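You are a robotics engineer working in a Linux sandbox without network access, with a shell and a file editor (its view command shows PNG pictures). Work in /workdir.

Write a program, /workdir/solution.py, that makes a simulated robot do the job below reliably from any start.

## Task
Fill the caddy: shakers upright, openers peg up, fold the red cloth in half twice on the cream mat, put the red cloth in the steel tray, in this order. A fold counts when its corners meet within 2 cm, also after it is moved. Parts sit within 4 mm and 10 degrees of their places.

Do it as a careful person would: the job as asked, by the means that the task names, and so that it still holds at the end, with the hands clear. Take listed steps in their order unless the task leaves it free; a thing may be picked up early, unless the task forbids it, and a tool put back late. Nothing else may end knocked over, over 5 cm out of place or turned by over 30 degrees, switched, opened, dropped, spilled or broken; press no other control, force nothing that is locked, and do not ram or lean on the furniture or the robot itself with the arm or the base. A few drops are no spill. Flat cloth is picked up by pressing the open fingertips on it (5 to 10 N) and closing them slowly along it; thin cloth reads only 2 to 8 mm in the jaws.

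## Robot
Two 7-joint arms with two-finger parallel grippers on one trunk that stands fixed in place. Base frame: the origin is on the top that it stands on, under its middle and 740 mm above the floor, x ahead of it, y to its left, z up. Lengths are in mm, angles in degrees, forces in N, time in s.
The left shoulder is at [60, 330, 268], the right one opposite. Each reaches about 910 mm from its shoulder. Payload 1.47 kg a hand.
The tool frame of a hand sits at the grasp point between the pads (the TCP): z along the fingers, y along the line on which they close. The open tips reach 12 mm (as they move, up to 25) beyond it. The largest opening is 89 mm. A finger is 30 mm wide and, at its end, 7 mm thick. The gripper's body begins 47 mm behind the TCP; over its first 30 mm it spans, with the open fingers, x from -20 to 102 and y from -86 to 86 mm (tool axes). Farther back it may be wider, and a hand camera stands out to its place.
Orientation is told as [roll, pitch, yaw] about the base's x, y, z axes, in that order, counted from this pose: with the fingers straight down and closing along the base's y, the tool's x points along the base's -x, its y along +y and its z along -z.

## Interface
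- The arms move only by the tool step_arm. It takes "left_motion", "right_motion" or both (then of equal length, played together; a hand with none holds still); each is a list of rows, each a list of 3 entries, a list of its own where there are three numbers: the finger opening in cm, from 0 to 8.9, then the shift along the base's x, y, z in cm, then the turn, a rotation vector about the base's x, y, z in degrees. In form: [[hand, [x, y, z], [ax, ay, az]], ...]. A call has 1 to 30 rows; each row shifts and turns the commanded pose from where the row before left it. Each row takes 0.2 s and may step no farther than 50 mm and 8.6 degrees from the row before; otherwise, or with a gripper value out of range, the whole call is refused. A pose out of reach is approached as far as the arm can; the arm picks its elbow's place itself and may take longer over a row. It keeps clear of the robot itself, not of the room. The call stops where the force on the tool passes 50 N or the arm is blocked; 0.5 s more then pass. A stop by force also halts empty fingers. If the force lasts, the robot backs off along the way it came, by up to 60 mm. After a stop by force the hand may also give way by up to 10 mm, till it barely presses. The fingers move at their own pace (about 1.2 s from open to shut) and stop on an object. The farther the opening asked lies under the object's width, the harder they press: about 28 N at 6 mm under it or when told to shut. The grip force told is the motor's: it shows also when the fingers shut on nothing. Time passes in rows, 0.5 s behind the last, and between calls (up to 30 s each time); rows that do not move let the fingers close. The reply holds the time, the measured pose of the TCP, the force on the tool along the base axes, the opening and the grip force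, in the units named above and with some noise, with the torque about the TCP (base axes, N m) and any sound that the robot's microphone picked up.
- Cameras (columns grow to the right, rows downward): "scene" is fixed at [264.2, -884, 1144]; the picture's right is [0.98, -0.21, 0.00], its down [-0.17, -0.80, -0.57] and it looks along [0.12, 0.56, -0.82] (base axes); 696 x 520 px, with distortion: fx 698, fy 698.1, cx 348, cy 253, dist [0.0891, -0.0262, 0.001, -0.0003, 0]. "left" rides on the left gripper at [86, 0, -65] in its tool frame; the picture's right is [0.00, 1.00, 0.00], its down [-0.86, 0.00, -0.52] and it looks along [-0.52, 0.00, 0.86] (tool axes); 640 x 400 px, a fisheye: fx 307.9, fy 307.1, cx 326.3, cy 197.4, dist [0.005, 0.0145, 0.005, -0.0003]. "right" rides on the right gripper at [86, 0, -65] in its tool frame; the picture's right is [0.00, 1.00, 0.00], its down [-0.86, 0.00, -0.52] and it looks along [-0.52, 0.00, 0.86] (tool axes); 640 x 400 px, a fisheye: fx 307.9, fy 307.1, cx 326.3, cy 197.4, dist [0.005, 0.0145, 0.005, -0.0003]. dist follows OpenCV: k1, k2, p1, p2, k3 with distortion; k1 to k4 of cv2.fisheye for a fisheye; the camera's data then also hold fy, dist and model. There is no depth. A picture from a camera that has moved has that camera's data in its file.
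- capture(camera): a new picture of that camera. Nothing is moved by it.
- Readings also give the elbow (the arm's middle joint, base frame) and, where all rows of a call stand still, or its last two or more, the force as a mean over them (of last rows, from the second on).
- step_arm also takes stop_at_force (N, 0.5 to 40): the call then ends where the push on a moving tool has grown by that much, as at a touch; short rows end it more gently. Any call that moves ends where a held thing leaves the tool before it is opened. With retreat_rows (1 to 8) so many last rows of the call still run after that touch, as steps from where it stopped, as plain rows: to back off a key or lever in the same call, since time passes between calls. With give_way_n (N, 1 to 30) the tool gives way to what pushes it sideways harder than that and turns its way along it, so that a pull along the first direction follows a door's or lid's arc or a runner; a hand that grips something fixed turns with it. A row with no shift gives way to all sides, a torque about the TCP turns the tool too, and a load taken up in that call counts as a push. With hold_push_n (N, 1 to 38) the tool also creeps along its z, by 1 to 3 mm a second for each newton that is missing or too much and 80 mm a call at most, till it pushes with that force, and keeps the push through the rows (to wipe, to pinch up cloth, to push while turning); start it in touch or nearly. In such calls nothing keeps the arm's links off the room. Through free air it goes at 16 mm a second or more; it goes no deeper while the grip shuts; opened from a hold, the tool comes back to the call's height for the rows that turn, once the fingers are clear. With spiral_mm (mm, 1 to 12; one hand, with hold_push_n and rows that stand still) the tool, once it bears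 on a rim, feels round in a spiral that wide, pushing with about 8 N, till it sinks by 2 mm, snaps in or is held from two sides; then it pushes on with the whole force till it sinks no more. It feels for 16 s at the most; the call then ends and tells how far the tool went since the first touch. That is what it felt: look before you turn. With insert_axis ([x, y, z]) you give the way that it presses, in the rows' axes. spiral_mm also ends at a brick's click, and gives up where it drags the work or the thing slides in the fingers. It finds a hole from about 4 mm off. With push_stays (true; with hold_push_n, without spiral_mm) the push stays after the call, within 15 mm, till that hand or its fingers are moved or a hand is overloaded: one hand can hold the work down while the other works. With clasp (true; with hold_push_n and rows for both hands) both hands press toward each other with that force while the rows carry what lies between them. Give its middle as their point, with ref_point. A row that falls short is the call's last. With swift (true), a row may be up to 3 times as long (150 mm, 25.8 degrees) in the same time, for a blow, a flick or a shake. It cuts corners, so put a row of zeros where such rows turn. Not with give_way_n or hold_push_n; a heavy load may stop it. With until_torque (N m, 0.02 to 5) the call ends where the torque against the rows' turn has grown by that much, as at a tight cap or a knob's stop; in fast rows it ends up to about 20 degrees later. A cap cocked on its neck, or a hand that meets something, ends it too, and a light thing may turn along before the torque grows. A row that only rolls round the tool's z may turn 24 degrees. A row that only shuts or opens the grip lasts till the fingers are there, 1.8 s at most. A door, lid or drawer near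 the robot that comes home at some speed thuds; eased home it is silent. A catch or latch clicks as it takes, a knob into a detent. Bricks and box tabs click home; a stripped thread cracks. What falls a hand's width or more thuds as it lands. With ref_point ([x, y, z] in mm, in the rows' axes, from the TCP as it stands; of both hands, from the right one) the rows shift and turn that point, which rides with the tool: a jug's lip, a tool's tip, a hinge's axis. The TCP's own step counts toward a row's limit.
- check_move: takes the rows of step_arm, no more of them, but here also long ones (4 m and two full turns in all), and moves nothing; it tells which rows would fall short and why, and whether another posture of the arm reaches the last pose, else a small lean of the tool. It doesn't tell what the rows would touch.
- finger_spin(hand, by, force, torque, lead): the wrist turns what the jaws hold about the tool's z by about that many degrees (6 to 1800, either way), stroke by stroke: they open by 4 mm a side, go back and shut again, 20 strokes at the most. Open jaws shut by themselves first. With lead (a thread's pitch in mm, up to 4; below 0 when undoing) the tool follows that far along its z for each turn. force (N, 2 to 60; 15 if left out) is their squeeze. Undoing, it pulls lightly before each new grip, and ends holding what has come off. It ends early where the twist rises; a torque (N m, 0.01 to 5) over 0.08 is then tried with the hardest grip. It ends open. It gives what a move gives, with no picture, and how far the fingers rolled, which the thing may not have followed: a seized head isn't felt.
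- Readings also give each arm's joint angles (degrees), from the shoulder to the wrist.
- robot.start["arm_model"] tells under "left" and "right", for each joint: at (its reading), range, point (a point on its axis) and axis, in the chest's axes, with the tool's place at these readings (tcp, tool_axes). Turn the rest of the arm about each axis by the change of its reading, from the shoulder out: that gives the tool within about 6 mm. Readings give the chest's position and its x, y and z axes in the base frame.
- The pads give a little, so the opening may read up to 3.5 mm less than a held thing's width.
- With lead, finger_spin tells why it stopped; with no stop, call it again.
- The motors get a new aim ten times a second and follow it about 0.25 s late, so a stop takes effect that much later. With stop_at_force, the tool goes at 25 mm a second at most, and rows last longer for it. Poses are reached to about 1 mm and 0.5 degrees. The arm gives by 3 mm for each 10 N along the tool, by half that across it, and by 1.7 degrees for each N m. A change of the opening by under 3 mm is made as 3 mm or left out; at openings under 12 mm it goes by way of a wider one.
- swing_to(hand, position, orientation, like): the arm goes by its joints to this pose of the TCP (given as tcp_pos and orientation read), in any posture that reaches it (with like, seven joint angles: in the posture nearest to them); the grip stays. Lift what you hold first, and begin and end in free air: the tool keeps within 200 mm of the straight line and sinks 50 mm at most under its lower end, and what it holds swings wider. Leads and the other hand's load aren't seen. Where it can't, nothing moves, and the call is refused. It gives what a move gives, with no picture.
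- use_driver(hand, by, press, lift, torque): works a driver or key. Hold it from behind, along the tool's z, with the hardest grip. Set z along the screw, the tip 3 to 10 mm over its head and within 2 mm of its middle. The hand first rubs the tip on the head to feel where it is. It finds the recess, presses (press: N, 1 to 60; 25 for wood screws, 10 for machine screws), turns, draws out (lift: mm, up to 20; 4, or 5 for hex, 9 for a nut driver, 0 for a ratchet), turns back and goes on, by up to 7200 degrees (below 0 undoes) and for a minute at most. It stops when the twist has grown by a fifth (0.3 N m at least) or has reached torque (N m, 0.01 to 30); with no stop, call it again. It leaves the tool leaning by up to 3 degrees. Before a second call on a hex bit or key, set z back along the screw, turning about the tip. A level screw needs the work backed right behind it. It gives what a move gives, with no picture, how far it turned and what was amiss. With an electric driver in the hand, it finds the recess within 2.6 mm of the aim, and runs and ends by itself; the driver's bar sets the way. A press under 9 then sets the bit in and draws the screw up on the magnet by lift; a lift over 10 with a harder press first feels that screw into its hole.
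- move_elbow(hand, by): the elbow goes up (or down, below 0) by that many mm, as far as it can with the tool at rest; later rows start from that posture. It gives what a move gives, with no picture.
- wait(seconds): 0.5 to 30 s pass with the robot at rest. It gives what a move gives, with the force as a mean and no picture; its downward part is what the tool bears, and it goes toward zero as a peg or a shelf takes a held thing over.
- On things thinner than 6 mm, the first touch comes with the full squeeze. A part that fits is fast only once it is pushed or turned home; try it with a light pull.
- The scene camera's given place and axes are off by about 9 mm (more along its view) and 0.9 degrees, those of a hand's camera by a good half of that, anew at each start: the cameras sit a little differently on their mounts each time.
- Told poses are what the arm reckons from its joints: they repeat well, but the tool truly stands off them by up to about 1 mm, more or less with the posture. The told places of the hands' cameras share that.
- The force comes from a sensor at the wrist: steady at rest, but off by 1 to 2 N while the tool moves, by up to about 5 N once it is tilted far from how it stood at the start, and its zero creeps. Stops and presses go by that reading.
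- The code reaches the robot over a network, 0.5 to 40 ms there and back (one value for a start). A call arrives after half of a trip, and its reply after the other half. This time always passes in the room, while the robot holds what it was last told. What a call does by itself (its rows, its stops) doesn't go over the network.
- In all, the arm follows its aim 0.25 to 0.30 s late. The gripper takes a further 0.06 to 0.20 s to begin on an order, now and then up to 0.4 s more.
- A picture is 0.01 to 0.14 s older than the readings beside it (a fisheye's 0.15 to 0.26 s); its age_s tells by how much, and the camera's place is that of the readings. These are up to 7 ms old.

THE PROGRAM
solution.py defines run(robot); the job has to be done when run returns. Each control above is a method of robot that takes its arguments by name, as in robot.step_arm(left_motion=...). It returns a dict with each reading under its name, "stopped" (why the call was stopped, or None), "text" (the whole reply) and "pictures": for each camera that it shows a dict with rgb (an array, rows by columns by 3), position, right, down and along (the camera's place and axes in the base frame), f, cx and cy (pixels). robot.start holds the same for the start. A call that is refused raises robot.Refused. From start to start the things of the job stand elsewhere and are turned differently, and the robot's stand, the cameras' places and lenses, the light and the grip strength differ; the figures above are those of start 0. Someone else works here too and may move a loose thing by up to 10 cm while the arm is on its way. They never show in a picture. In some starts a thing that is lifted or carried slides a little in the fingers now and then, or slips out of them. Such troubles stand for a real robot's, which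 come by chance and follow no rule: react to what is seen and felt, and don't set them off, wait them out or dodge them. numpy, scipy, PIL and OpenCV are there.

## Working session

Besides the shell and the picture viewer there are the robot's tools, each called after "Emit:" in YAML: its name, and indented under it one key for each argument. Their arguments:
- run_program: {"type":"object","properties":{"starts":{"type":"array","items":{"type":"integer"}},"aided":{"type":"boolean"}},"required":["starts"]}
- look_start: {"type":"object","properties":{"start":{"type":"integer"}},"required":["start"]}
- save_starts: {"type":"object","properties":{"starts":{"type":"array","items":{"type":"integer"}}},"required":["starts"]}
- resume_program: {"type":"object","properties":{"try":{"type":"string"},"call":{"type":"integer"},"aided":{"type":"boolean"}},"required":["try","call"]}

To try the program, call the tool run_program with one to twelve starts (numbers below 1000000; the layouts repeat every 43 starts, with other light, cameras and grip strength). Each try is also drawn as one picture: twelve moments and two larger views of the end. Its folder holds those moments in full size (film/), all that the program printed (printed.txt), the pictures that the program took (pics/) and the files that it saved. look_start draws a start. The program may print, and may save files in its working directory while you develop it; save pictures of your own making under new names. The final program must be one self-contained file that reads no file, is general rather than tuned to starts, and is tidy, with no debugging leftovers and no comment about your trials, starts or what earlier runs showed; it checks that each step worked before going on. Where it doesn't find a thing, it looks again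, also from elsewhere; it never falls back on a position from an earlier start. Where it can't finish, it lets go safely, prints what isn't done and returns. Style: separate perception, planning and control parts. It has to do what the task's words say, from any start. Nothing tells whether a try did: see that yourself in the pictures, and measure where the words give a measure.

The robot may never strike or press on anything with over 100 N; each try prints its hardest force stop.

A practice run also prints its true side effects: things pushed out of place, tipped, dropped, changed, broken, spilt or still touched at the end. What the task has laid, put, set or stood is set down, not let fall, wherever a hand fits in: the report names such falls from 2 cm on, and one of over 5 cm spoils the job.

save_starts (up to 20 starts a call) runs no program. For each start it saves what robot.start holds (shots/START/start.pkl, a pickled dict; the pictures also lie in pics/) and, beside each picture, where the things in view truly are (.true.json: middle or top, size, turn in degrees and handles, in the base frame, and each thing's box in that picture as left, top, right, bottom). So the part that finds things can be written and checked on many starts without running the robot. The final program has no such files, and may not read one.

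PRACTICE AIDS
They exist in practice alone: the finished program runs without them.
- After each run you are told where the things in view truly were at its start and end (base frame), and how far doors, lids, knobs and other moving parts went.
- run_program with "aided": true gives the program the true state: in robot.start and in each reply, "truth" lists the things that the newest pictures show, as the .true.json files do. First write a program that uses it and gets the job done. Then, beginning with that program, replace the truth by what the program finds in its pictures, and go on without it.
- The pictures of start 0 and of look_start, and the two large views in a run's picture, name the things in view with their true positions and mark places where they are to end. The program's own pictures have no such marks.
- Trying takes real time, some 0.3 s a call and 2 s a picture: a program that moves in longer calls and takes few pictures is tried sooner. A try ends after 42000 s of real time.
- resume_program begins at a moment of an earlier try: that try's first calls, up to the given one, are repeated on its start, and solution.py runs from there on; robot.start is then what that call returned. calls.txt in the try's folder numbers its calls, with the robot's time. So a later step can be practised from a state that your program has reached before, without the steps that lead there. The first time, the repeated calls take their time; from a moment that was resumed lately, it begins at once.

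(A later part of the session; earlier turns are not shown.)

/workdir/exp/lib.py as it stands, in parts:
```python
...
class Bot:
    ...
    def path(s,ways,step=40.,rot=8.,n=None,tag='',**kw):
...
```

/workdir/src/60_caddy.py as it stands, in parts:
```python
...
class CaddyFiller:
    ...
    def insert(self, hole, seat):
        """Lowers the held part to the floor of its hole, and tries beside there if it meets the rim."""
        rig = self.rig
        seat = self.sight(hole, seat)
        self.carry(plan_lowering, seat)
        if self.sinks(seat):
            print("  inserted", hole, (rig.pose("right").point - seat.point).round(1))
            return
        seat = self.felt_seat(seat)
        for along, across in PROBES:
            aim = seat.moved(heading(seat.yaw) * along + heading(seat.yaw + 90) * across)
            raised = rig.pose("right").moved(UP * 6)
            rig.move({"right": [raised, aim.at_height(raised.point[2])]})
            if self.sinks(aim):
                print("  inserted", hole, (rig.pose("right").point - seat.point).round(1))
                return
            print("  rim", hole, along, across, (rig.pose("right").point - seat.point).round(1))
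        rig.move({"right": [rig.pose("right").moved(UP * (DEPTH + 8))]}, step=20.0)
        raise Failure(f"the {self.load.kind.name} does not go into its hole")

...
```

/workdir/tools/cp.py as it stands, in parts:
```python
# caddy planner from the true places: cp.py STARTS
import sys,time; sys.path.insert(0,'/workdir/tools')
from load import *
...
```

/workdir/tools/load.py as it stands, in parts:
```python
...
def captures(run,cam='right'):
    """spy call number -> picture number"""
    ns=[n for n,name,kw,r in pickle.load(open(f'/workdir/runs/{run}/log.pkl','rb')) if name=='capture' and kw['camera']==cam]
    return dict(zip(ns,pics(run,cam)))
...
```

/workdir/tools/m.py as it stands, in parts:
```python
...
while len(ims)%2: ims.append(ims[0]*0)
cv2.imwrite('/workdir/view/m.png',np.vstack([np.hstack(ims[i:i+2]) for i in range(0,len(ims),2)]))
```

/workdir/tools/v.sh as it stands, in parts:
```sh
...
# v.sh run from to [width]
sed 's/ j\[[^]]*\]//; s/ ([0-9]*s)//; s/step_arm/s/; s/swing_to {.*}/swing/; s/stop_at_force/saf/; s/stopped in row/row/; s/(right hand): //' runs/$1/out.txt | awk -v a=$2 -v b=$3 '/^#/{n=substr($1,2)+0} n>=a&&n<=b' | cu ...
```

Emit:
run_program:
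  starts: [0,5,7,12,14,22,24,31,37,39,42,21]
  aided: true

```text
start 0: the program ran to its end; ended at 1003 s after 362 calls; force stops 0; side effects: none; picture: runs/035_start0/film.png
truly, at the start (base frame, mm): stall caddy middle [351.0, -336.0, 16.0], turned 4.0 degrees; salt shaker middle [154.0, -274.0, 37.0], turned -149.0 degrees; peg opener middle [370.0, -247.0, 9.0], turned -87.0 degrees; mint shaker middle [161.0, -161.0, 37.0], turned 70.0 degrees; peg opener middle [403.0, -177.0, 9.0], turned -82.0 degrees; spice shaker middle [289.0, -251.0, 37.0], turned -92.0 degrees; red cloth middle [421.0, 21.0, 5.0], its own corners [[228.0, 172.0, 5.0], [223.0, -110.0, 6.0], [605.0, -123.0, 5.0], [611.0, 159.0, 5.0]], 100% lying open; cream mat top [429.0, 30.0, 4.0], turned -90.0 degrees; tray top [640.0, -266.0, 4.0], turned -3.0 degrees; steel tray middle [640.0, -266.0, 10.0], turned -3.0 degrees
truly, at the end (base frame, mm): stall caddy middle [351.0, -336.0, 16.0], turned 4.0 degrees; salt shaker middle [180.0, -228.0, 18.0], turned -25.0 degrees; peg opener middle [369.0, -225.0, 9.0], turned 93.0 degrees; mint shaker middle [349.0, -338.0, 43.0], turned 14.0 degrees; peg opener middle [403.0, -177.0, 9.0], turned -82.0 degrees; spice shaker middle [254.0, -261.0, 23.0], turned 10.0 degrees; red cloth middle [421.0, 21.0, 5.0], its own corners [[228.0, 172.0, 5.0], [223.0, -110.0, 6.0], [605.0, -123.0, 5.0], [611.0, 159.0, 5.0]], 100% lying open; cream mat top [429.0, 30.0, 4.0], turned -90.0 degrees; tray top [640.0, -266.0, 4.0], turned -3.0 degrees; steel tray middle [640.0, -266.0, 10.0], turned -3.0 degrees
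Looking again, because dropped on purpose.
Looking again, because dropped on purpose.
Looking again, because the salt shaker was not found.
Looking again, because the salt shaker has moved.
Looking again, because the spice shaker has moved.
Looking again, because the right hand has no clear way.
Looking again, because the right hand has no clear way.
Looking again, because the right hand has no clear way.
Looking again, because the right hand has no clear way.
Looking again, because the right ha

start 5: the program ran to its end; ended at 721 s after 365 calls; force stops 0; side effects: none; picture: runs/035_start5/film.png
truly, at the start (base frame, mm): stall caddy middle [278.0, -395.0, 16.0], turned 0.0 degrees; salt shaker middle [130.0, -250.0, 37.0], turned 118.0 degrees; peg opener middle [213.0, -218.0, 9.0], turned -86.0 degrees; mint shaker middle [313.0, -308.0, 37.0], turned -99.0 degrees; peg opener middle [383.0, -227.0, 9.0], turned -86.0 degrees; spice shaker middle [376.0, -291.0, 37.0], turned -57.0 degrees; red cloth middle [387.0, -27.0, 5.0], its own corners [[194.0, 124.0, 5.0], [189.0, -159.0, 6.0], [572.0, -171.0, 5.0], [577.0, 111.0, 5.0]], 100% lying open; cream mat top [379.0, -20.0, 4.0], turned -90.0 degrees; tray top [586.0, -312.0, 4.0], turned 1.0 degrees; steel tray middle [586.0, -312.0, 10.0], turned 1.0 degrees
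truly, at the end (base frame, mm): stall caddy middle [278.0, -395.0, 16.0], turned 0.0 degrees; salt shaker middle [178.0, -393.0, 43.0], turned -12.0 degrees; peg opener middle [213.0, -218.0, 9.0], turned -86.0 degrees; mint shaker middle [247.0, -374.0, 69.0], turned -84.0 degrees; peg opener middle [383.0, -227.0, 9.0], turned -86.0 degrees; spice shaker middle [376.0, -291.0, 37.0], turned -57.0 degrees; red cloth middle [387.0, -27.0, 5.0], its own corners [[194.0, 124.0, 5.0], [189.0, -159.0, 6.0], [572.0, -171.0, 5.0], [577.0, 111.0, 5.0]], 100% lying open; cream mat top [379.0, -20.0, 4.0], turned -90.0 degrees; tray top [586.0, -312.0, 4.0], turned 1.0 degrees; steel tray middle [586.0, -312.0, 10.0], turned 1.0 degrees
Looking again, because dropped on purpose.
Looking again, because dropped on purpose.
Looking again, because the mint shaker is not where it was.
Looking again, because the mint shaker is not where it was.
Looking again, because the mint shaker is not where it was.
Looking again, because the mint shaker is not where it was.
Looking again, because the mint shaker is not where it was.
Looking again, because the mint shaker is not where it was.
Looking again, because the mint shaker is not where it

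start 7: the program ran to its end; ended at 558 s after 305 calls; force stops 0; side effects: none; picture: runs/035_start7/film.png
truly, at the start (base frame, mm): stall caddy middle [538.0, -341.0, 16.0], turned 46.0 degrees; salt shaker middle [411.0, -357.0, 37.0], turned -125.0 degrees; peg opener middle [358.0, -309.0, 9.0], turned -48.0 degrees; mint shaker middle [368.0, -444.0, 37.0], turned 130.0 degrees; peg opener middle [447.0, -216.0, 9.0], turned -50.0 degrees; spice shaker middle [529.0, -228.0, 37.0], turned -153.0 degrees; red cloth middle [342.0, -23.0, 5.0], its own corners [[99.0, -54.0, 5.0], [297.0, -256.0, 6.0], [575.0, 7.0, 5.0], [377.0, 209.0, 5.0]], 100% lying open; cream mat top [353.0, -29.0, 4.0], turned -45.0 degrees; tray top [705.0, -90.0, 4.0], turned 44.0 degrees; steel tray middle [705.0, -90.0, 10.0], turned 44.0 degrees
truly, at the end (base frame, mm): stall caddy middle [538.0, -343.0, 16.0], turned 46.0 degrees; salt shaker middle [404.0, -413.0, 18.0], turned -14.0 degrees; peg opener middle [571.0, -312.0, 47.0], turned -121.0 degrees; mint shaker middle [536.0, -347.0, 43.0], turned 151.0 degrees; peg opener middle [504.0, -380.0, 47.0], turned 153.0 degrees; spice shaker middle [607.0, -274.0, 43.0], turned -179.0 degrees; red cloth middle [342.0, -23.0, 5.0], its own corners [[99.0, -54.0, 5.0], [297.0, -256.0, 6.0], [575.0, 7.0, 5.0], [377.0, 209.0, 5.0]], 100% lying open; cream mat top [353.0, -29.0, 4.0], turned -45.0 degrees; tray top [705.0, -90.0, 4.0], turned 44.0 degrees; steel tray middle [705.0, -90.0, 10.0], turned 44.0 degrees
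Looking again, because dropped on purpose.
Looking again, because dropped on purpose.
Looking again, because dropped on purpose.
Looking again, because dropped on purpose.
Looking again, because the hand cannot get at the salt shaker.
Looking again, because the hand cannot get at the salt shaker.
Looking again, because the hand cannot get at the salt shaker.
Looking again, because the hand cannot get at the salt shaker.
Looking again, because the hand cannot get at the salt shaker.
Looking again

start 12: the program ran to its end; ended at 1078 s after 443 calls; force stops 0; side effects: none; picture: runs/035_start12/film.png
truly, at the start (base frame, mm): stall caddy middle [421.0, -384.0, 16.0], turned 37.0 degrees; salt shaker middle [223.0, -331.0, 37.0], turned -115.0 degrees; peg opener middle [307.0, -285.0, 9.0], turned -51.0 degrees; mint shaker middle [310.0, -354.0, 37.0], turned 38.0 degrees; peg opener middle [399.0, -234.0, 9.0], turned -46.0 degrees; spice shaker middle [478.0, -192.0, 37.0], turned -29.0 degrees; red cloth middle [276.0, -45.0, 5.0], its own corners [[33.0, -82.0, 5.0], [235.0, -279.0, 6.0], [507.0, -10.0, 5.0], [306.0, 187.0, 5.0]], 100% lying open; cream mat top [282.0, -29.0, 4.0], turned -45.0 degrees; tray top [627.0, -90.0, 4.0], turned 45.0 degrees; steel tray middle [627.0, -90.0, 10.0], turned 45.0 degrees
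truly, at the end (base frame, mm): stall caddy middle [421.0, -385.0, 16.0], turned 37.0 degrees; salt shaker middle [137.0, -274.0, 18.0], turned 7.0 degrees; peg opener middle [307.0, -285.0, 9.0], turned -51.0 degrees; mint shaker middle [417.0, -387.0, 43.0], turned 36.0 degrees; peg opener middle [456.0, -163.0, 9.0], turned 171.0 degrees; spice shaker middle [499.0, -328.0, 43.0], turned -149.0 degrees; red cloth middle [276.0, -45.0, 5.0], its own corners [[34.0, -82.0, 5.0], [233.0, -276.0, 6.0], [507.0, -11.0, 5.0], [306.0, 188.0, 5.0]], 100% lying open; cream mat top [282.0, -29.0, 4.0], turned -45.0 degrees; tray top [627.0, -90.0, 4.0], turned 45.0 degrees; steel tray middle [627.0, -90.0, 10.0], turned 45.0 degrees
Looking again, because dropped on purpose.
Looking again, because dropped on purpose.
Looking again, because the salt shaker was not found.
Looking again, because the salt shaker was not found.
Looking again, because the salt shaker was not found.
Looking again, because the spice shaker has moved.
Looking again, because dropped on purpose.
Looking again, because the salt shaker was not found.
Looking again, because the salt shaker was not found.
Looking again, because the salt shaker was not fou

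start 14: the program ran to its end; ended at 688 s after 293 calls; force stops 0; side effects: none; picture: runs/035_start14/film.png
truly, at the start (base frame, mm): stall caddy middle [275.0, -341.0, 16.0], turned -4.0 degrees; salt shaker middle [131.0, -183.0, 37.0], turned 93.0 degrees; peg opener middle [237.0, -190.0, 9.0], turned -88.0 degrees; mint shaker middle [123.0, -12.0, 37.0], turned -44.0 degrees; peg opener middle [357.0, -197.0, 9.0], turned -112.0 degrees; spice shaker middle [231.0, -244.0, 37.0], turned 91.0 degrees; red cloth middle [380.0, 30.0, 5.0], its own corners [[185.0, 179.0, 5.0], [183.0, -104.0, 6.0], [566.0, -113.0, 5.0], [569.0, 170.0, 5.0]], 100% lying open; cream mat top [379.0, 30.0, 4.0], turned -90.0 degrees; tray top [588.0, -276.0, 4.0], turned 0.0 degrees; steel tray middle [588.0, -276.0, 10.0], turned 0.0 degrees
truly, at the end (base frame, mm): stall caddy middle [275.0, -341.0, 16.0], turned -4.0 degrees; salt shaker middle [200.0, -183.0, 18.0], turned -57.0 degrees; peg opener middle [242.0, -195.0, 9.0], turned -66.0 degrees; mint shaker middle [271.0, -341.0, 43.0], turned -118.0 degrees; peg opener middle [309.0, -297.0, 9.0], turned -102.0 degrees; spice shaker middle [373.0, -349.0, 43.0], turned 43.0 degrees; red cloth middle [380.0, 30.0, 5.0], its own corners [[185.0, 179.0, 5.0], [183.0, -104.0, 6.0], [566.0, -113.0, 5.0], [569.0, 170.0, 5.0]], 100% lying open; cream mat top [379.0, 30.0, 4.0], turned -90.0 degrees; tray top [588.0, -276.0, 4.0], turned 0.0 degrees; steel tray middle [588.0, -276.0, 10.0], turned 0.0 degrees
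Looking again, because dropped on purpose.
Looking again, because dropped on purpose.
Looking again, because the spice shaker has moved.
Looking again, because dropped on purpose.
Looking again, because the hand cannot get at the salt shaker.
Looking again, because the hand cannot get at the salt shaker.
Looking again, because the hand cannot get at the salt shaker.
Looking again, because the hand cannot get at the salt shaker.
Looking again, because the hand cannot get at the salt shaker.
Looki

start 22: the program ran to its end; ended at 688 s after 333 calls; force stops 0; side effects: none; picture: runs/035_start22/film.png
truly, at the start (base frame, mm): stall caddy middle [293.0, -438.0, 16.0], turned -171.0 degrees; salt shaker middle [312.0, -320.0, 37.0], turned -100.0 degrees; peg opener middle [250.0, -263.0, 9.0], turned -92.0 degrees; mint shaker middle [205.0, -329.0, 37.0], turned 113.0 degrees; peg opener middle [394.0, -271.0, 9.0], turned -86.0 degrees; spice shaker middle [410.0, -333.0, 37.0], turned -110.0 degrees; red cloth middle [424.0, -65.0, 5.0], its own corners [[224.0, 76.0, 5.0], [233.0, -206.0, 6.0], [615.0, -200.0, 5.0], [607.0, 82.0, 5.0]], 100% lying open; cream mat top [429.0, -70.0, 4.0], turned -90.0 degrees; tray top [616.0, -355.0, 4.0], turned 0.0 degrees
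truly, at the end (base frame, mm): stall caddy middle [293.0, -439.0, 16.0], turned -171.0 degrees; salt shaker middle [392.0, -423.0, 43.0], turned 178.0 degrees; peg opener middle [344.0, -430.0, 47.0], turned 168.0 degrees; mint shaker middle [296.0, -438.0, 43.0], turned 114.0 degrees; peg opener middle [251.0, -446.0, 47.0], turned 62.0 degrees; spice shaker middle [297.0, -381.0, 23.0], turned -82.0 degrees; red cloth middle [424.0, -65.0, 5.0], its own corners [[224.0, 76.0, 5.0], [233.0, -206.0, 6.0], [615.0, -200.0, 5.0], [607.0, 82.0, 5.0]], 100% lying open; cream mat top [429.0, -70.0, 4.0], turned -90.0 degrees; tray top [616.0, -355.0, 4.0], turned 0.0 degrees; steel tray middle [616.0, -355.0, 10.0], turned 0.0 degrees
Looking again, because dropped on purpose.
Looking again, because the salt shaker has moved.
Looking again, because dropped on purpose.
Looking again, because dropped on purpose.
Looking again, because dropped on purpose.
Looking again, because the hand cannot get at the spice shaker.
Looking again, because the hand cannot get at the spice shaker.
Looking again, because the hand cannot get at the spice shaker.
Looking again, because the hand cannot get at the spice shaker.
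Looking again, because

start 24: the program ran to its end; ended at 402 s after 216 calls; force stops 0; side effects: none; picture: runs/035_start24/film.png
truly, at the start (base frame, mm): stall caddy middle [484.0, -286.0, 16.0], turned 43.0 degrees; salt shaker middle [406.0, -201.0, 37.0], turned -21.0 degrees; peg opener middle [326.0, -256.0, 9.0], turned -32.0 degrees; mint shaker middle [209.0, -331.0, 37.0], turned -79.0 degrees; peg opener middle [426.0, -97.0, 9.0], turned -49.0 degrees; spice shaker middle [493.0, -158.0, 37.0], turned -35.0 degrees; red cloth middle [302.0, 53.0, 5.0], its own corners [[59.0, 21.0, 5.0], [257.0, -180.0, 6.0], [534.0, 84.0, 5.0], [337.0, 285.0, 5.0]], 100% lying open; cream mat top [282.0, 42.0, 4.0], turned -45.0 degrees; tray top [630.0, -14.0, 4.0], turned 50.0 degrees; steel tray middle [630.0, -14.0, 10.0], turned 50.0 degrees
truly, at the end (base frame, mm): stall caddy middle [484.0, -286.0, 16.0], turned 43.0 degrees; salt shaker middle [411.0, -354.0, 43.0], turned -30.0 degrees; peg opener middle [448.0, -320.0, 47.0], turned 21.0 degrees; mint shaker middle [482.0, -290.0, 43.0], turned -99.0 degrees; peg opener middle [517.0, -256.0, 47.0], turned 66.0 degrees; spice shaker middle [556.0, -221.0, 43.0], turned -53.0 degrees; red cloth middle [302.0, 53.0, 5.0], its own corners [[59.0, 21.0, 5.0], [257.0, -180.0, 6.0], [534.0, 84.0, 5.0], [337.0, 285.0, 5.0]], 100% lying open; cream mat top [282.0, 42.0, 4.0], turned -45.0 degrees; tray top [630.0, -14.0, 4.0], turned 50.0 degrees; steel tray middle [630.0, -14.0, 10.0], turned 50.0 degrees
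Looking again, because dropped on purpose.
Looking again, because dropped on purpose.
Looking again, because the spice shaker has moved.
Looking again, because dropped on purpose.
Looking again, because dropped on purpose.
Not done: folding the cloth and putting it in the tray, because skipped.

start 31: the program ran to its end; ended at 891 s after 424 calls; force stops 0; side effects: none; picture: runs/035_start31/film.png
truly, at the start (base frame, mm): stall caddy middle [339.0, -325.0, 16.0], turned 0.0 degrees; salt shaker middle [258.0, -244.0, 37.0], turned -84.0 degrees; peg opener middle [343.0, -259.0, 9.0], turned -91.0 degrees; mint shaker middle [158.0, -207.0, 37.0], turned -11.0 degrees; peg opener middle [386.0, -171.0, 9.0], turned -84.0 degrees; spice shaker middle [436.0, -231.0, 37.0], turned -78.0 degrees; red cloth middle [414.0, 28.0, 5.0], its own corners [[219.0, 176.0, 5.0], [218.0, -107.0, 6.0], [601.0, -114.0, 5.0], [602.0, 169.0, 5.0]], 100% lying open; cream mat top [429.0, 30.0, 4.0], turned -90.0 degrees; tray top [629.0, -266.0, 4.0], turned -3.0 degrees; steel tray middle [629.0, -266.0, 10.0], turned -3.0 degrees
truly, at the end (base frame, mm): stall caddy middle [339.0, -326.0, 16.0], turned 0.0 degrees; salt shaker middle [240.0, -327.0, 43.0], turned 9.0 degrees; peg opener middle [343.0, -259.0, 9.0], turned -91.0 degrees; mint shaker middle [286.0, -309.0, 69.0], turned -63.0 degrees; peg opener middle [397.0, -198.0, 9.0], turned 110.0 degrees; spice shaker middle [436.0, -327.0, 43.0], turned -74.0 degrees; red cloth middle [414.0, 28.0, 5.0], its own corners [[219.0, 176.0, 5.0], [218.0, -107.0, 6.0], [601.0, -114.0, 5.0], [602.0, 169.0, 5.0]], 100% lying open; cream mat top [429.0, 30.0, 4.0], turned -90.0 degrees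; tray top [629.0, -266.0, 4.0], turned -3.0 degrees; steel tray middle [629.0, -266.0, 10.0], turned -3.0 degrees
Looking again, because dropped on purpose.
Looking again, because a move was stopped: stopped in row 8 (right hand): the held thing left the tool; the commanded pose is now the measured one.
Looking again, because the salt shaker has moved.
Looking again, because dropped on purpose.
Looking again, because the mint shaker was not found.
Looking again, because there is no clear way for the opener.
Looking again, because the mint shaker was not found.
Looking again, because the mint shaker was not

start 37: the program ran to its end; ended at 921 s after 429 calls; force stops 0; side effects: none; picture: runs/035_start37/film.png
truly, at the start (base frame, mm): stall caddy middle [310.0, -337.0, 16.0], turned 0.0 degrees; salt shaker middle [273.0, -241.0, 37.0], turned 83.0 degrees; peg opener middle [234.0, -180.0, 9.0], turned -99.0 degrees; mint shaker middle [353.0, -231.0, 37.0], turned 21.0 degrees; peg opener middle [367.0, -173.0, 9.0], turned -97.0 degrees; spice shaker middle [445.0, -250.0, 37.0], turned -160.0 degrees; red cloth middle [416.0, 29.0, 5.0], its own corners [[217.0, 172.0, 5.0], [223.0, -110.0, 6.0], [606.0, -108.0, 5.0], [600.0, 174.0, 5.0]], 100% lying open; cream mat top [429.0, 30.0, 4.0], turned -90.0 degrees; tray top [629.0, -257.0, 4.0], turned 0.0 degrees; steel tray middle [629.0, -257.0, 10.0], turned 0.0 degrees
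truly, at the end (base frame, mm): stall caddy middle [310.0, -338.0, 16.0], turned 0.0 degrees; salt shaker middle [312.0, -269.0, 18.0], turned 72.0 degrees; peg opener middle [234.0, -180.0, 9.0], turned -99.0 degrees; mint shaker middle [308.0, -338.0, 43.0], turned -10.0 degrees; peg opener middle [367.0, -173.0, 9.0], turned -97.0 degrees; spice shaker middle [396.0, -347.0, 52.0], turned -169.0 degrees; red cloth middle [416.0, 29.0, 5.0], its own corners [[217.0, 172.0, 5.0], [223.0, -110.0, 6.0], [606.0, -108.0, 5.0], [600.0, 174.0, 5.0]], 100% lying open; cream mat top [429.0, 30.0, 4.0], turned -90.0 degrees; tray top [629.0, -257.0, 4.0], turned 0.0 degrees; steel tray middle [629.0, -257.0, 10.0], turned 0.0 degrees
Looking again, because dropped on purpose.
Looking again, because dropped on purpose.
Looking again, because the fingers met something on the way to the salt shaker.
Looking again, because the spice shaker is not where it was.
Looking again, because the spice shaker is not where it was.
Looking again, because the spice shaker is not where it was.
Looking again, because the spice shaker is not where it was.
Looking again, because the spice shaker is not where it was.
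Looking again, because the sp

start 39: the program ran to its end; ended at 955 s after 370 calls; force stops 0; side effects: none; picture: runs/035_start39/film.png
truly, at the start (base frame, mm): stall caddy middle [300.0, -377.0, 16.0], turned -174.0 degrees; salt shaker middle [139.0, -200.0, 37.0], turned -164.0 degrees; peg opener middle [273.0, -231.0, 9.0], turned -91.0 degrees; mint shaker middle [249.0, -295.0, 37.0], turned -32.0 degrees; peg opener middle [401.0, -212.0, 9.0], turned -89.0 degrees; spice shaker middle [404.0, -282.0, 37.0], turned -90.0 degrees; red cloth middle [444.0, -26.0, 5.0], its own corners [[251.0, 124.0, 5.0], [246.0, -158.0, 6.0], [629.0, -170.0, 5.0], [634.0, 112.0, 5.0]], 100% lying open; cream mat top [429.0, -20.0, 4.0], turned -90.0 degrees; tray top [633.0, -320.0, 4.0], turned -2.0 degrees; steel tray middle [633.0, -320.0, 10.0], turned -2.0 degrees
truly, at the end (base frame, mm): stall caddy middle [297.0, -362.0, 16.0], turned -168.0 degrees; salt shaker middle [394.0, -344.0, 43.0], turned 138.0 degrees; peg opener middle [304.0, -219.0, 9.0], turned 75.0 degrees; mint shaker middle [238.0, -395.0, 46.0], turned -35.0 degrees; peg opener middle [346.0, -349.0, 48.0], turned 124.0 degrees; spice shaker middle [199.0, -383.0, 43.0], turned -132.0 degrees; red cloth middle [444.0, -26.0, 5.0], its own corners [[251.0, 124.0, 5.0], [246.0, -158.0, 6.0], [629.0, -170.0, 5.0], [634.0, 112.0, 5.0]], 100% lying open; cream mat top [429.0, -20.0, 4.0], turned -90.0 degrees; tray top [633.0, -320.0, 4.0], turned -2.0 degrees; steel tray middle [633.0, -320.0, 10.0], turned -2.0 degrees
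Looking again, because dropped on purpose.
Looking again, because dropped on purpose.
Looking again, because dropped on purpose.
Looking again, because the hand cannot get at the opener.
Looking again, because dropped on purpose.
  rim slide -0.9
  rim 3 0 0 [ 0.2 -0.4 26.3]
  rim 3 2 0 [-0.9 -2.2 26.3]
  rim 3 -2 0 [ 0.6  1.8 26.2]
  rim 3 4 0 [-1.1 -4.3 26.1]
  rim 3 -4 0 [ 1.1  3.3 26. ]
  rim 3 0 1.6 [ 1.3 -0.1 26.1]
  rim 3 0 -1.6 [-1.2  0.9 26.3]
  rim 3 6 0 [-2.3 -5.8 26.2]
  rim 3 -6 0 [

start 42: the program ran to its end; ended at 887 s after 402 calls; force stops 0; side effects: none; picture: runs/035_start42/film.png
truly, at the start (base frame, mm): stall caddy middle [329.0, -327.0, 16.0], turned 2.0 degrees; salt shaker middle [277.0, -239.0, 37.0], turned -7.0 degrees; peg opener middle [249.0, -176.0, 9.0], turned -102.0 degrees; mint shaker middle [143.0, -175.0, 37.0], turned 109.0 degrees; peg opener middle [364.0, -167.0, 9.0], turned -91.0 degrees; spice shaker middle [362.0, -240.0, 37.0], turned -90.0 degrees; red cloth middle [430.0, 30.0, 5.0], its own corners [[235.0, 179.0, 5.0], [233.0, -104.0, 6.0], [616.0, -113.0, 5.0], [619.0, 170.0, 5.0]], 100% lying open; cream mat top [429.0, 30.0, 4.0], turned -90.0 degrees; tray top [626.0, -259.0, 4.0], turned -1.0 degrees; steel tray middle [626.0, -259.0, 10.0], turned -1.0 degrees
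truly, at the end (base frame, mm): stall caddy middle [329.0, -327.0, 16.0], turned 2.0 degrees; salt shaker middle [228.0, -332.0, 43.0], turned -54.0 degrees; peg opener middle [204.0, -274.0, 9.0], turned -105.0 degrees; mint shaker middle [326.0, -328.0, 43.0], turned -134.0 degrees; peg opener middle [280.0, -328.0, 47.0], turned 25.0 degrees; spice shaker middle [426.0, -325.0, 43.0], turned -98.0 degrees; red cloth middle [430.0, 30.0, 5.0], its own corners [[235.0, 179.0, 5.0], [233.0, -104.0, 6.0], [616.0, -113.0, 5.0], [619.0, 170.0, 5.0]], 100% lying open; cream mat top [429.0, 30.0, 4.0], turned -90.0 degrees; tray top [626.0, -259.0, 4.0], turned -1.0 degrees; steel tray middle [626.0, -259.0, 10.0], turned -1.0 degrees
Looking again, because dropped on purpose.
Looking again, because dropped on purpose.
Looking again, because the mint shaker has moved.
Looking again, because dropped on purpose.
Looking again, because there is no clear way for the opener.
Looking again, because there is no clear way for the opener.
Looking again, because the mint shaker has moved.
Looking again, because dropped on purpose.
Looking again, because the hand cannot get at the opener.
Looking again, because the hand cannot get at th

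start 21: the program ran to its end; ended at 806 s after 338 calls; force stops 0; side effects: none; picture: runs/035_start21/film.png
truly, at the start (base frame, mm): stall caddy middle [271.0, -387.0, 16.0], turned 0.0 degrees; salt shaker middle [49.0, -204.0, 37.0], turned -24.0 degrees; peg opener middle [198.0, -228.0, 9.0], turned -88.0 degrees; mint shaker middle [252.0, -312.0, 37.0], turned -89.0 degrees; peg opener middle [349.0, -221.0, 9.0], turned -87.0 degrees; spice shaker middle [335.0, -276.0, 37.0], turned -92.0 degrees; red cloth middle [396.0, -13.0, 5.0], its own corners [[199.0, 133.0, 5.0], [201.0, -150.0, 6.0], [584.0, -153.0, 5.0], [582.0, 130.0, 5.0]], 100% lying open; cream mat top [379.0, -20.0, 4.0], turned -90.0 degrees; tray top [581.0, -305.0, 4.0], turned 6.0 degrees; steel tray middle [581.0, -305.0, 10.0], turned 6.0 degrees
truly, at the end (base frame, mm): stall caddy middle [271.0, -387.0, 16.0], turned 0.0 degrees; salt shaker middle [137.0, -241.0, 18.0], turned -160.0 degrees; peg opener middle [222.0, -387.0, 47.0], turned -28.0 degrees; mint shaker middle [268.0, -386.0, 43.0], turned -89.0 degrees; peg opener middle [316.0, -386.0, 47.0], turned 113.0 degrees; spice shaker middle [369.0, -385.0, 43.0], turned -103.0 degrees; red cloth middle [396.0, -13.0, 5.0], its own corners [[199.0, 133.0, 5.0], [201.0, -150.0, 6.0], [584.0, -153.0, 5.0], [582.0, 130.0, 5.0]], 100% lying open; cream mat top [379.0, -20.0, 4.0], turned -90.0 degrees; tray top [581.0, -305.0, 4.0], turned 6.0 degrees; steel tray middle [581.0, -305.0, 10.0], turned 6.0 degrees
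Looking again, because dropped on purpose.
Looking again, because dropped on purpose.
Looking again, because the spice shaker has moved.
Looking again, because dropped on purpose.
Looking again, because dropped on purpose.
Looking again, because the hand cannot get at the salt shaker.
Looking again, because the hand cannot get at the salt shaker.
Looking again, because the hand cannot get at the salt shaker.
Looking again, because the hand cannot get at the salt shaker.
Looking again, because th
```

```bash
cd /workdir; ls runs | tail -12 | tr '\n' ' '; cat > tools/dr.py <<'E'
# condensed story of drop runs: dr.py RUN [STARTS]
import sys,glob,re,os
run=sys.argv[1]
for d in sorted(glob.glob(f'/workdir/runs/{run}_start*'),key=lambda d:int(d.split('start')[1])):
    if len(sys.argv)>2 and d.split('start')[1] not in sys.argv[2:]: continue
    print('==',os.path.basename(d)); last=None; seen=set(); n=0; out=[]
    for l in open(d+'/out.txt'):
        l=l.rstrip()
        if m:=re.match(r'#(\d+)',l): n=m[1]; continue
        if l.startswith('  TRUTH'):
            T=eval(l[8:]); t=' '.join(f"{a[:2]}{tuple(c)}t{ti}y{y}".replace(' ','') for a,c,ti,y in T if a!='stall' and not(ti<5 and 41<c[2]<49) and not (ti<5 and c[2]==37) and a!='peg o')
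            if t!=last: out.append(f'T#{n} '+t)
            last=t
        elif l.startswith('DROP'): out.append('DROP '+l.split()[1])
        elif l.startswith('  inserted'): out.append('in'+l.split()[1])
        elif l.startswith(('Looking','A part','Not done: fill','!!')) and 'purpose' not in l:
            s=l.replace('Looking again, because ','').replace('the ','').replace(' shaker','')[:42]
            if s not in seen: out.append(f'#{n} {s}')
            seen.add(s)
    print('  '+' | '.join(out))
E
python3 tools/dr.py 035
```

```text
035_start0 035_start12 035_start14 035_start21 035_start22 035_start24 035_start31 035_start37 035_start39 035_start42 035_start5 035_start7 == 035_start0
  DROP salt | T#48 sa(237,-249,18)t90y-176 | in2 | DROP spice | T#108 sa(180,-228,18)t90y-25 sp(254,-261,23)t90y10 | #108 salt was not found. | #141 salt has moved. | #163 spice has moved. | #180 right hand has no clear way. | #362 Not done: filling caddy, because not every
== 035_start5
  DROP salt | T#48  | in0 | DROP mint | T#91 mi(247,-374,69)t0y-84 | #99 mint is not where it was. | #365 Not done: filling caddy, because not every
== 035_start7
  DROP salt | T#45 sa(404,-413,18)t90y-14 | in2 | DROP spice | in4 | DROP opener | in1 | DROP opener | in3 | #176 hand cannot get at salt. | #305 Not done: filling caddy, because not every
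== 035_start12
  DROP salt | T#44 sa(137,-274,18)t90y7 | in2 | DROP spice | T#101 sa(137,-274,18)t90y7 sp(371,-263,23)t90y177 | #101 salt was not found. | #189 spice has moved. | in4 | DROP opener | T#263 sa(137,-274,18)t90y7 | #443 Not done: filling caddy, because not every
== 035_start14
  DROP salt | T#48 sa(200,-183,18)t90y-57 | in2 | DROP spice | T#92 sa(200,-183,18)t90y-57 sp(303,-247,23)t90y-65 | #98 spice has moved. | in4 | DROP opener | T#158 sa(200,-183,18)t90y-57 | #158 hand cannot get at salt. | #293 Not done: filling caddy, because not every
== 035_start21
  DROP salt | T#48 sa(137,-241,18)t90y-160 | in2 | DROP spice | T#92 sa(137,-241,18)t90y-160 sp(329,-251,23)t90y177 | #98 spice has moved. | in4 | DROP opener | T#162 sa(137,-241,18)t90y-160 | in1 | DROP opener | in3 | #219 hand cannot get at salt. | #338 Not done: filling caddy, because not every
== 035_start22
  DROP spice | T#42 sp(295,-362,23)t90y-85 | in2 | #62 salt has moved. | DROP salt | T#109 sp(297,-381,23)t90y-82 | in0 | DROP opener | in3 | DROP opener | in1 | #202 hand cannot get at spice. | #333 Not done: filling caddy, because not every
== 035_start24
  DROP salt | T#42  | in0 | DROP mint | in2 | #101 spice has moved. | DROP spice | in4 | DROP opener | in1 | in3
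== 035_start31
  DROP salt | T#41 sa(223,-230,18)t90y180 | #54 a move was stopped: stopped in row 8 (righ | T#67 sa(259,-226,18)t90y5 | #73 salt has moved. | in0 | DROP mint | T#149 mi(286,-309,69)t0y-63 | #149 mint was not found. | in4 | DROP opener | #190 there is no clear way for opener. | #424 Not done: filling caddy, because not every
== 035_start37
  DROP salt | T#44 sa(312,-269,18)t90y72 | in2 | DROP spice | T#87 sa(312,-269,18)t90y72 sp(348,-318,69)t0y-159 | in4 | #119 fingers met something on way to salt. | T#139 sa(312,-269,18)t90y72 sp(396,-347,52)t54y-169 | #149 spice is not where it was. | #429 Not done: filling caddy, because not every
== 035_start39
  DROP spice | T#45 sp(315,-348,55)t90y7 | in4 | DROP mint | T#89 mi(238,-404,46)t90y-41 | in0 | DROP opener | in1 | #147 hand cannot get at opener. | DROP opener | #244 opener does not go into its hole. | T#259 mi(238,-395,46)t90y-35 | #370 Not done: filling caddy, because not every
== 035_start42
  DROP salt | T#45  | in0 | DROP mint | T#88 mi(293,-222,15)t90y-138 | in4 | #108 mint has moved. | DROP mint | T#154 mi(324,-189,15)t90y60 | #168 there is no clear way for opener. | T#212 mi(283,-257,15)t90y59 | T#245 mi(429,-220,14)t90y107 | in2 | DROP opener | T#291  | in1 | #319 hand cannot get at opener. | #402 Not done: filling caddy, because not every
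```

```bash
cd /workdir; sed -n '/^#160 /,/^#186 /p' runs/035_start0/out.txt | cut -c1-210 | sed 's/F\[[^]]*\]//'; grep -l "left the tool" runs/031*/printed.txt; head -8 src/25_find.py; for s in 0 12 14 21 7 22 42 39; do echo $s $(grep LOOSE runs/035_start$s/out.txt | tail -1); done
```

```text
#160 [422.7] step_arm30  r p[256.1, -275.3, 164.3] o[0.1, -30.0, 100.2]  w55.7 g0.1 j[-47, -53, 29, 165, 44, 90, 37] (53s)
#161 capture right
  seen spice shaker [ 246.7 -224.5   23. ] (array([ 247.7, -226.4,   23. ]), -1.0)
#162 [424.6] step_arm5  r p[255.7, -277.0, 62.4] o[0.1, -30.1, 98.6]  w55.7 g0.1 j[-48, -34, 42, 173, 57, 65, 28] (5s)
#163 capture right
  again 0.14 [-1.6  9.9  0. ]
Looking again, because the spice shaker has moved.
#164 [426.1] step_arm3  r p[254.6, -277.1, 164.9] o[0.0, -29.8, 98.6]  w55.7 g0.1 j[-47, -54, 28, 166, 44, 90, 38] (4s)
#165 [429.0] step_arm11  r p[255.5, -236.8, 201.1] o[0.2, 30.9, 90.0]  w55.7 g0.1 j[-31, -81, 62, 150, 30, 92, 84] (6s)
#166 [430.6] swing_to {'hand': 'right', 'position': [255.5, -236.8, 201.1], 'like': [13.18, -38.02, 30.95, 152.22, -6.25, 80.6, 127.45], 'orientation': [0.2, 30.9, 90.0]} r p[256.2, -236.8, 201.2] o[0.4, 30.9, 
#167 [432.0] swing_to {'hand': 'right', 'position': [255.5, -236.8, 201.1], 'like': [48.06, -32.2, 0.0, 151.59, -20.21, 85.03, 144.22], 'orientation': [0.2, 30.9, 90.0]} r p[255.1, -236.9, 201.2] o[0.2, 30.7, 8
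#168 capture right
#169 [435.6] step_arm15  r p[310.3, -249.5, 319.9] o[0.2, 31.2, -179.8]  w55.7 g0.1 j[64, -76, -16, 157, -42, 81, 58] (8s)
#170 [437.1] swing_to {'hand': 'right', 'position': [310.3, -249.5, 319.9], 'like': [29.51, -71.67, 0.0, 159.79, -16.22, 65.18, 32.84], 'orientation': [0.2, 31.2, -179.8]} r p[310.4, -249.3, 319.9] o[0.1, 31.2,
#171 capture right
#172 [440.8] step_arm15  r p[300.4, -209.5, 299.7] o[0.2, 30.9, 90.2]  w55.7 g0.0 j[-10, -38, 43, 132, -3, 92, 114] (8s)
#173 [442.1] swing_to {'hand': 'right', 'position': [300.4, -209.5, 299.7], 'like': [19.56, -27.42, 21.65, 130.9, -14.32, 94.26, 128.52], 'orientation': [0.2, 30.9, 90.2]} r p[300.2, -209.5, 299.9] o[0.0, 30.9,
#174 [443.4] swing_to {'hand': 'right', 'position': [300.4, -209.5, 299.7], 'like': [46.44, -25.05, 0.0, 130.25, -20.99, 97.79, 137.84], 'orientation': [0.2, 30.9, 90.2]} r p[300.3, -209.3, 299.7] o[-0.1, 30.9,
#175 capture right
#176 [451.4] step_arm30  r p[373.8, -371.1, 221.5] o[0.0, 31.1, -56.2]  w55.7 g0.0 j[73, -63, -72, 127, -27, 92, -100] (18s)
#177 [453.1] swing_to {'hand': 'right', 'position': [373.8, -371.1, 221.5], 'like': [30.37, -13.7, -47.87, 128.41, 10.02, 84.82, -141.36], 'orientation': [0.0, 31.1, -56.2]} r p[374.3, -371.3, 221.0] o[-0.2, 31
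#178 [454.4] swing_to {'hand': 'right', 'position': [373.8, -371.1, 221.5], 'like': [4.45, -9.74, -23.93, 128.14, 14.6, 86.14, -146.39], 'orientation': [0.0, 31.1, -56.2]} r p[374.3, -371.5, 221.9] o[0.1, 30.9,
#179 [455.6] swing_to {'hand': 'right', 'position': [373.8, -371.1, 221.5], 'like': [-20.72, -8.93, 0.0, 127.94, 17.46, 87.18, -149.38], 'orientation': [0.0, 31.1, -56.2]} r p[374.1, -371.3, 222.1] o[0.1, 30.9,
#180 capture right
  check 0.81 [2] 1
  TRUTH [('stall', [351, -336, 16], 0, 4), ('salt ', [180, -228, 18], 90, -25), ('peg o', [369, -225, 9], 90, 93), ('mint ', [349, -338, 43], 0, 14), ('peg o', [403, -177, 9], 90, -82), ('spice', [254, -261, 23
  LOOSE [('salt ', [180, -229, 18], 64), ('opene', [404, -177, 10], 8), ('opene', [369, -225, 10], 4), ('spice', [254, -262, 23], -80)] [2]
Looking again, because the right hand has no clear way.
#181 [476.2] step_arm30  r p[429.4, -364.9, 201.2] o[-0.3, 31.2, 75.6]  w55.7 g0.1 j[-18, -9, 28, 132, -26, 70, 125] (41s)
#182 [477.6] step_arm4  r p[393.9, -336.1, 200.0] o[0.1, 31.2, 60.4]  w55.7 g0.1 j[-22, -9, 34, 131, -18, 79, 138] (4s)
#183 [479.1] swing_to {'hand': 'right', 'position': [393.9, -336.1, 200.0], 'like': [13.89, -7.7, 0.0, 130.92, -22.13, 80.16, 142.27], 'orientation': [0.1, 31.2, 60.4]} r p[393.6, -336.6, 199.9] o[0.2, 31.3, 60
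#184 capture right
#185 [483.4] step_arm18  r p[310.2, -249.6, 319.6] o[-0.2, 31.1, 179.9]  w55.7 g0.0 j[47, -72, -9, 159, -31, 71, 46] (10s)
#186 [484.5] swing_to {'hand': 'right', 'position': [310.2, -249.6, 319.6], 'like': [29.51, -71.67, 0.0, 159.79, -16.22, 65.18, 32.84], 'orientation': [-0.2, 31.1, 179.9]} r p[309.8, -249.4, 319.8] o[-0.1, 31.1
runs/031_start1040/printed.txt


# ---------------------------------------------------------------- perception: things

WORK_MIDDLE = np.array([400.0, -150.0, 0.0])
WORK_SIZE = (1100.0, 1150.0)
PARTS_MIDDLE = np.array([410.0, -280.0, 0.0])
PARTS_SIZE = (760.0, 760.0)
0 LOOSE [('salt ', [181, -229, 18], 64), ('opene', [403, -177, 10], 8), ('opene', [369, -225, 10], 4), ('spice', [254, -262, 23], -80)] [2]
12 LOOSE [('salt ', [137, -276, 18], 100), ('opene', [306, -287, 10], 40)] [2, 4]
14 LOOSE [('salt ', [198, -184, 18], 36), ('opene', [309, -297, 10], -12), ('opene', [240, -195, 10], 24)] [2, 4]
21 LOOSE [('salt ', [137, -241, 18], -72)] [1, 2, 3, 4]
7 LOOSE [('salt ', [406, -416, 18], -104)] [1, 2, 3, 4]
22 LOOSE [('spice', [299, -384, 23], -172)] [0, 1, 2, 3]
42 LOOSE [('opene', [205, -275, 10], -16)] [0, 1, 2, 4]
39 LOOSE [('mint ', [240, -390, 46], -124), ('opene', [302, -220, 10], -16)] [0, 1, 4]
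```

```bash
cd /workdir; cat > tools/mc.py <<'E'
# montage of captures: mc.py RUN:CALL ...   (the last capture up to that call)
import sys; sys.path.insert(0,'/workdir/tools')
from load import *
ims=[]
for a in sys.argv[1:]:
    run,n=a.split(':'); run=run.replace('_','_start'); c=captures(run); k=max(m for m in c if m<=int(n))
    im=cv2.imread(f'/workdir/runs/{run}/pics/{c[k]:03d}_right.png'); cv2.putText(im,f'{a} #{k}',(5,20),0,0.7,(0,255,255),2); ims.append(im)
w=2 if len(ims)<=4 else 3
while len(ims)%w: ims.append(ims[0]*0)
im=np.vstack([np.hstack(ims[i:i+w]) for i in range(0,len(ims),w)])
if w==3: im=cv2.resize(im,None,fx=.8,fy=.8,interpolation=cv2.INTER_AREA)
cv2.imwrite('/workdir/view/m.png',im)
E
grep -n "capture\|LOOSE" runs/035_start12/out.txt | sed -n 8,34p | cut -d: -f2 | cut -c1-60 | tr '\n' ';'; ls runs/035_start12/*.pkl
```

```text
#32 capture right;#36 capture right;#40 capture right;#44 capture right;  LOOSE [('salt ', [137, -276, 18], 100), ('opene', [398, -2;#47 capture right;#49 capture right;#53 capture right;#62 capture right;#64 capture right;#73 capture right;#76 capture right;#80 capture right;#84 capture right;#87 capture right;#91 capture right;#94 capture right;#97 capture right;#99 capture right;#101 capture right;  LOOSE [('salt ', [137, -276, 18], 100), ('opene', [398, -2;#103 capture right;#106 capture right;#110 capture right;#114 capture right;#117 capture right;#121 capture right;runs/035_start12/log.pkl
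runs/035_start12/mount.pkl
```

```bash
cd /workdir; sed -n '/^#87 /,/^#121 /p' runs/035_start37/out.txt | grep -v "swing_to\|TRUTH" | cut -c1-200 | sed 's/ j\[.*\] ([0-9]*s)//' | cut -c1-165; python3 tools/mc.py 035_37:91 035_37:93 035_37:98 035_37:117
```

```text
#87 capture right
  check 0.51 [2] 1
  LOOSE [('salt ', [310, -268, 18], -16), ('opene', [366, -173, 10], -8), ('opene', [233, -181, 10], -8), ('spice', [348, -318, 37], 'up')] [2]
#88 [180.5] step_arm21  r p[350.1, -319.1, 165.7] o[0.3, -11.8, 170.3] F[-0.1, -0.2, -0.2] w70.4 g0.1
#91 capture right
#92 [184.2] step_arm3  r p[339.3, -378.4, 165.9] o[0.3, -11.8, 170.3] F[-0.2, 0.1, 0.1] w70.4 g0.2
#93 capture right
  seen spice shaker [ 348.5 -318.5    0. ] (array([ 336.5, -318.5,    0. ]), 0.0)
#94 [188.4] step_arm11  r p[336.6, -318.3, 164.9] o[0.1, 0.0, -130.1] F[0.0, -0.1, 0.0] w70.4 g0.0
#95 capture right
#96 [189.9] step_arm3  r p[382.7, -357.7, 165.4] o[0.0, 0.0, -130.1] F[0.0, 0.2, -0.3] w70.4 g0.0
#97 capture right
  seen spice shaker [ 336.5 -318.5    0. ] (array([ 342.5, -325. ,    0. ]), 0.0)
#98 [193.1] step_arm5  r p[342.7, -324.7, 163.8] o[0.2, 0.0, -139.9] F[0.0, 0.0, 0.1] w70.4 g0.0
#99 capture right
#100 [194.5] step_arm3  r p[381.3, -370.7, 164.1] o[0.1, 0.0, -139.9] F[0.1, 0.1, -0.2] w70.4 g0.1
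#101 capture right
  seen spice shaker [ 342.5 -325.     0. ] (array([ 343.5, -323. ,    0. ]), 0.0)
#102 [196.4] step_arm5  r p[343.2, -322.0, 107.2] o[0.1, 0.0, -139.9] F[0.0, 0.3, -0.1] w70.4 g0.1
#103 capture right
  again 0.6 [-4. -8.  0.]
#104 [199.3] step_arm10 {'stop_at_force': 9.0} r p[343.3, -323.0, 62.8] o[-0.1, -0.1, -139.9] F[-0.6, 0.0, -0.1] w70.4 g0.0
#105 [201.2] step_arm1  r p[343.3, -322.9, 62.6] o[-0.2, -0.2, -139.9] F[-0.1, 0.0, 0.0] w46.0 g27.7
#106 [204.0] step_arm10  r p[367.6, -376.7, 107.0] o[0.0, 0.2, -139.4] F[0.2, -0.1, -0.7] w46.0 g27.5
#107 capture right
  caddy [ 309.2 -338.6   32. ] 0.9 share 0.77 shift [-1.1 -1.1  0. ]
#108 [206.0] step_arm6  r p[407.7, -337.5, 105.9] o[-0.1, 0.0, -139.5] F[-0.1, 0.0, -1.0] w46.0 g27.9
#109 [210.0] step_arm17 {'stop_at_force': 4.0} r p[406.9, -337.3, 63.9] o[-0.1, 0.0, -139.5] F[0.1, 0.2, -0.7] w46.0 g28.3
  inserted 4 [-0.   0.  -4.7]
#110 [210.7] step_arm1  r p[407.1, -337.4, 64.7] o[-0.1, 0.0, -139.5] F[0.0, 0.2, -0.8] w46.0 g27.9
#111 [211.9] step_arm1  r p[407.2, -337.4, 64.7] o[0.0, 0.0, -139.5] F[-0.1, 0.2, -0.1] w55.7 g0.0
#112 [212.8] step_arm2  r p[405.8, -337.0, 90.2] o[0.0, 0.0, -139.5] F[0.0, 0.1, -0.2] w55.7 g0.1
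#113 [214.0] step_arm3  r p[406.5, -337.0, 164.9] o[0.0, 0.0, -139.5] F[0.0, 0.3, -0.4] w55.7 g0.1
#114 [230.5] step_arm12  r p[316.8, -269.0, 164.5] o[7.8, 0.2, 163.7] F[-0.2, 0.3, -0.2] w45.5 g0.0
#116 capture right
  seen salt shaker [ 274.7 -258.2   18. ] (array([ 270.8, -255.7,   18. ]), -2.0)
#117 [233.2] step_arm5  r p[311.4, -266.8, 54.8] o[8.1, 0.0, 161.8] F[-0.2, 0.1, 0.0] w45.5 g0.0
#118 capture right
  again 0.75 [-8.2  0.6  0. ]
#119 [235.1] step_arm7 {'stop_at_force': 9.0} r p[312.8, -267.0, 42.3] o[8.2, 0.0, 161.8] F[-0.6, 0.8, 1.9] w45.5 g0.7 STOP stopped in row 5 (right hand): the forc
Looking again, because the fingers met something on the way to the salt shaker.
#120 [236.6] step_arm4  r p[311.5, -267.4, 165.6] o[8.0, 0.0, 161.8] F[0.0, -0.1, -0.3] w45.5 g0.0
#121 [242.3] step_arm24  r p[339.6, -296.4, 198.7] o[0.0, 31.1, -44.7] F[0.0, -0.2, -0.1] w45.5 g0.0
```

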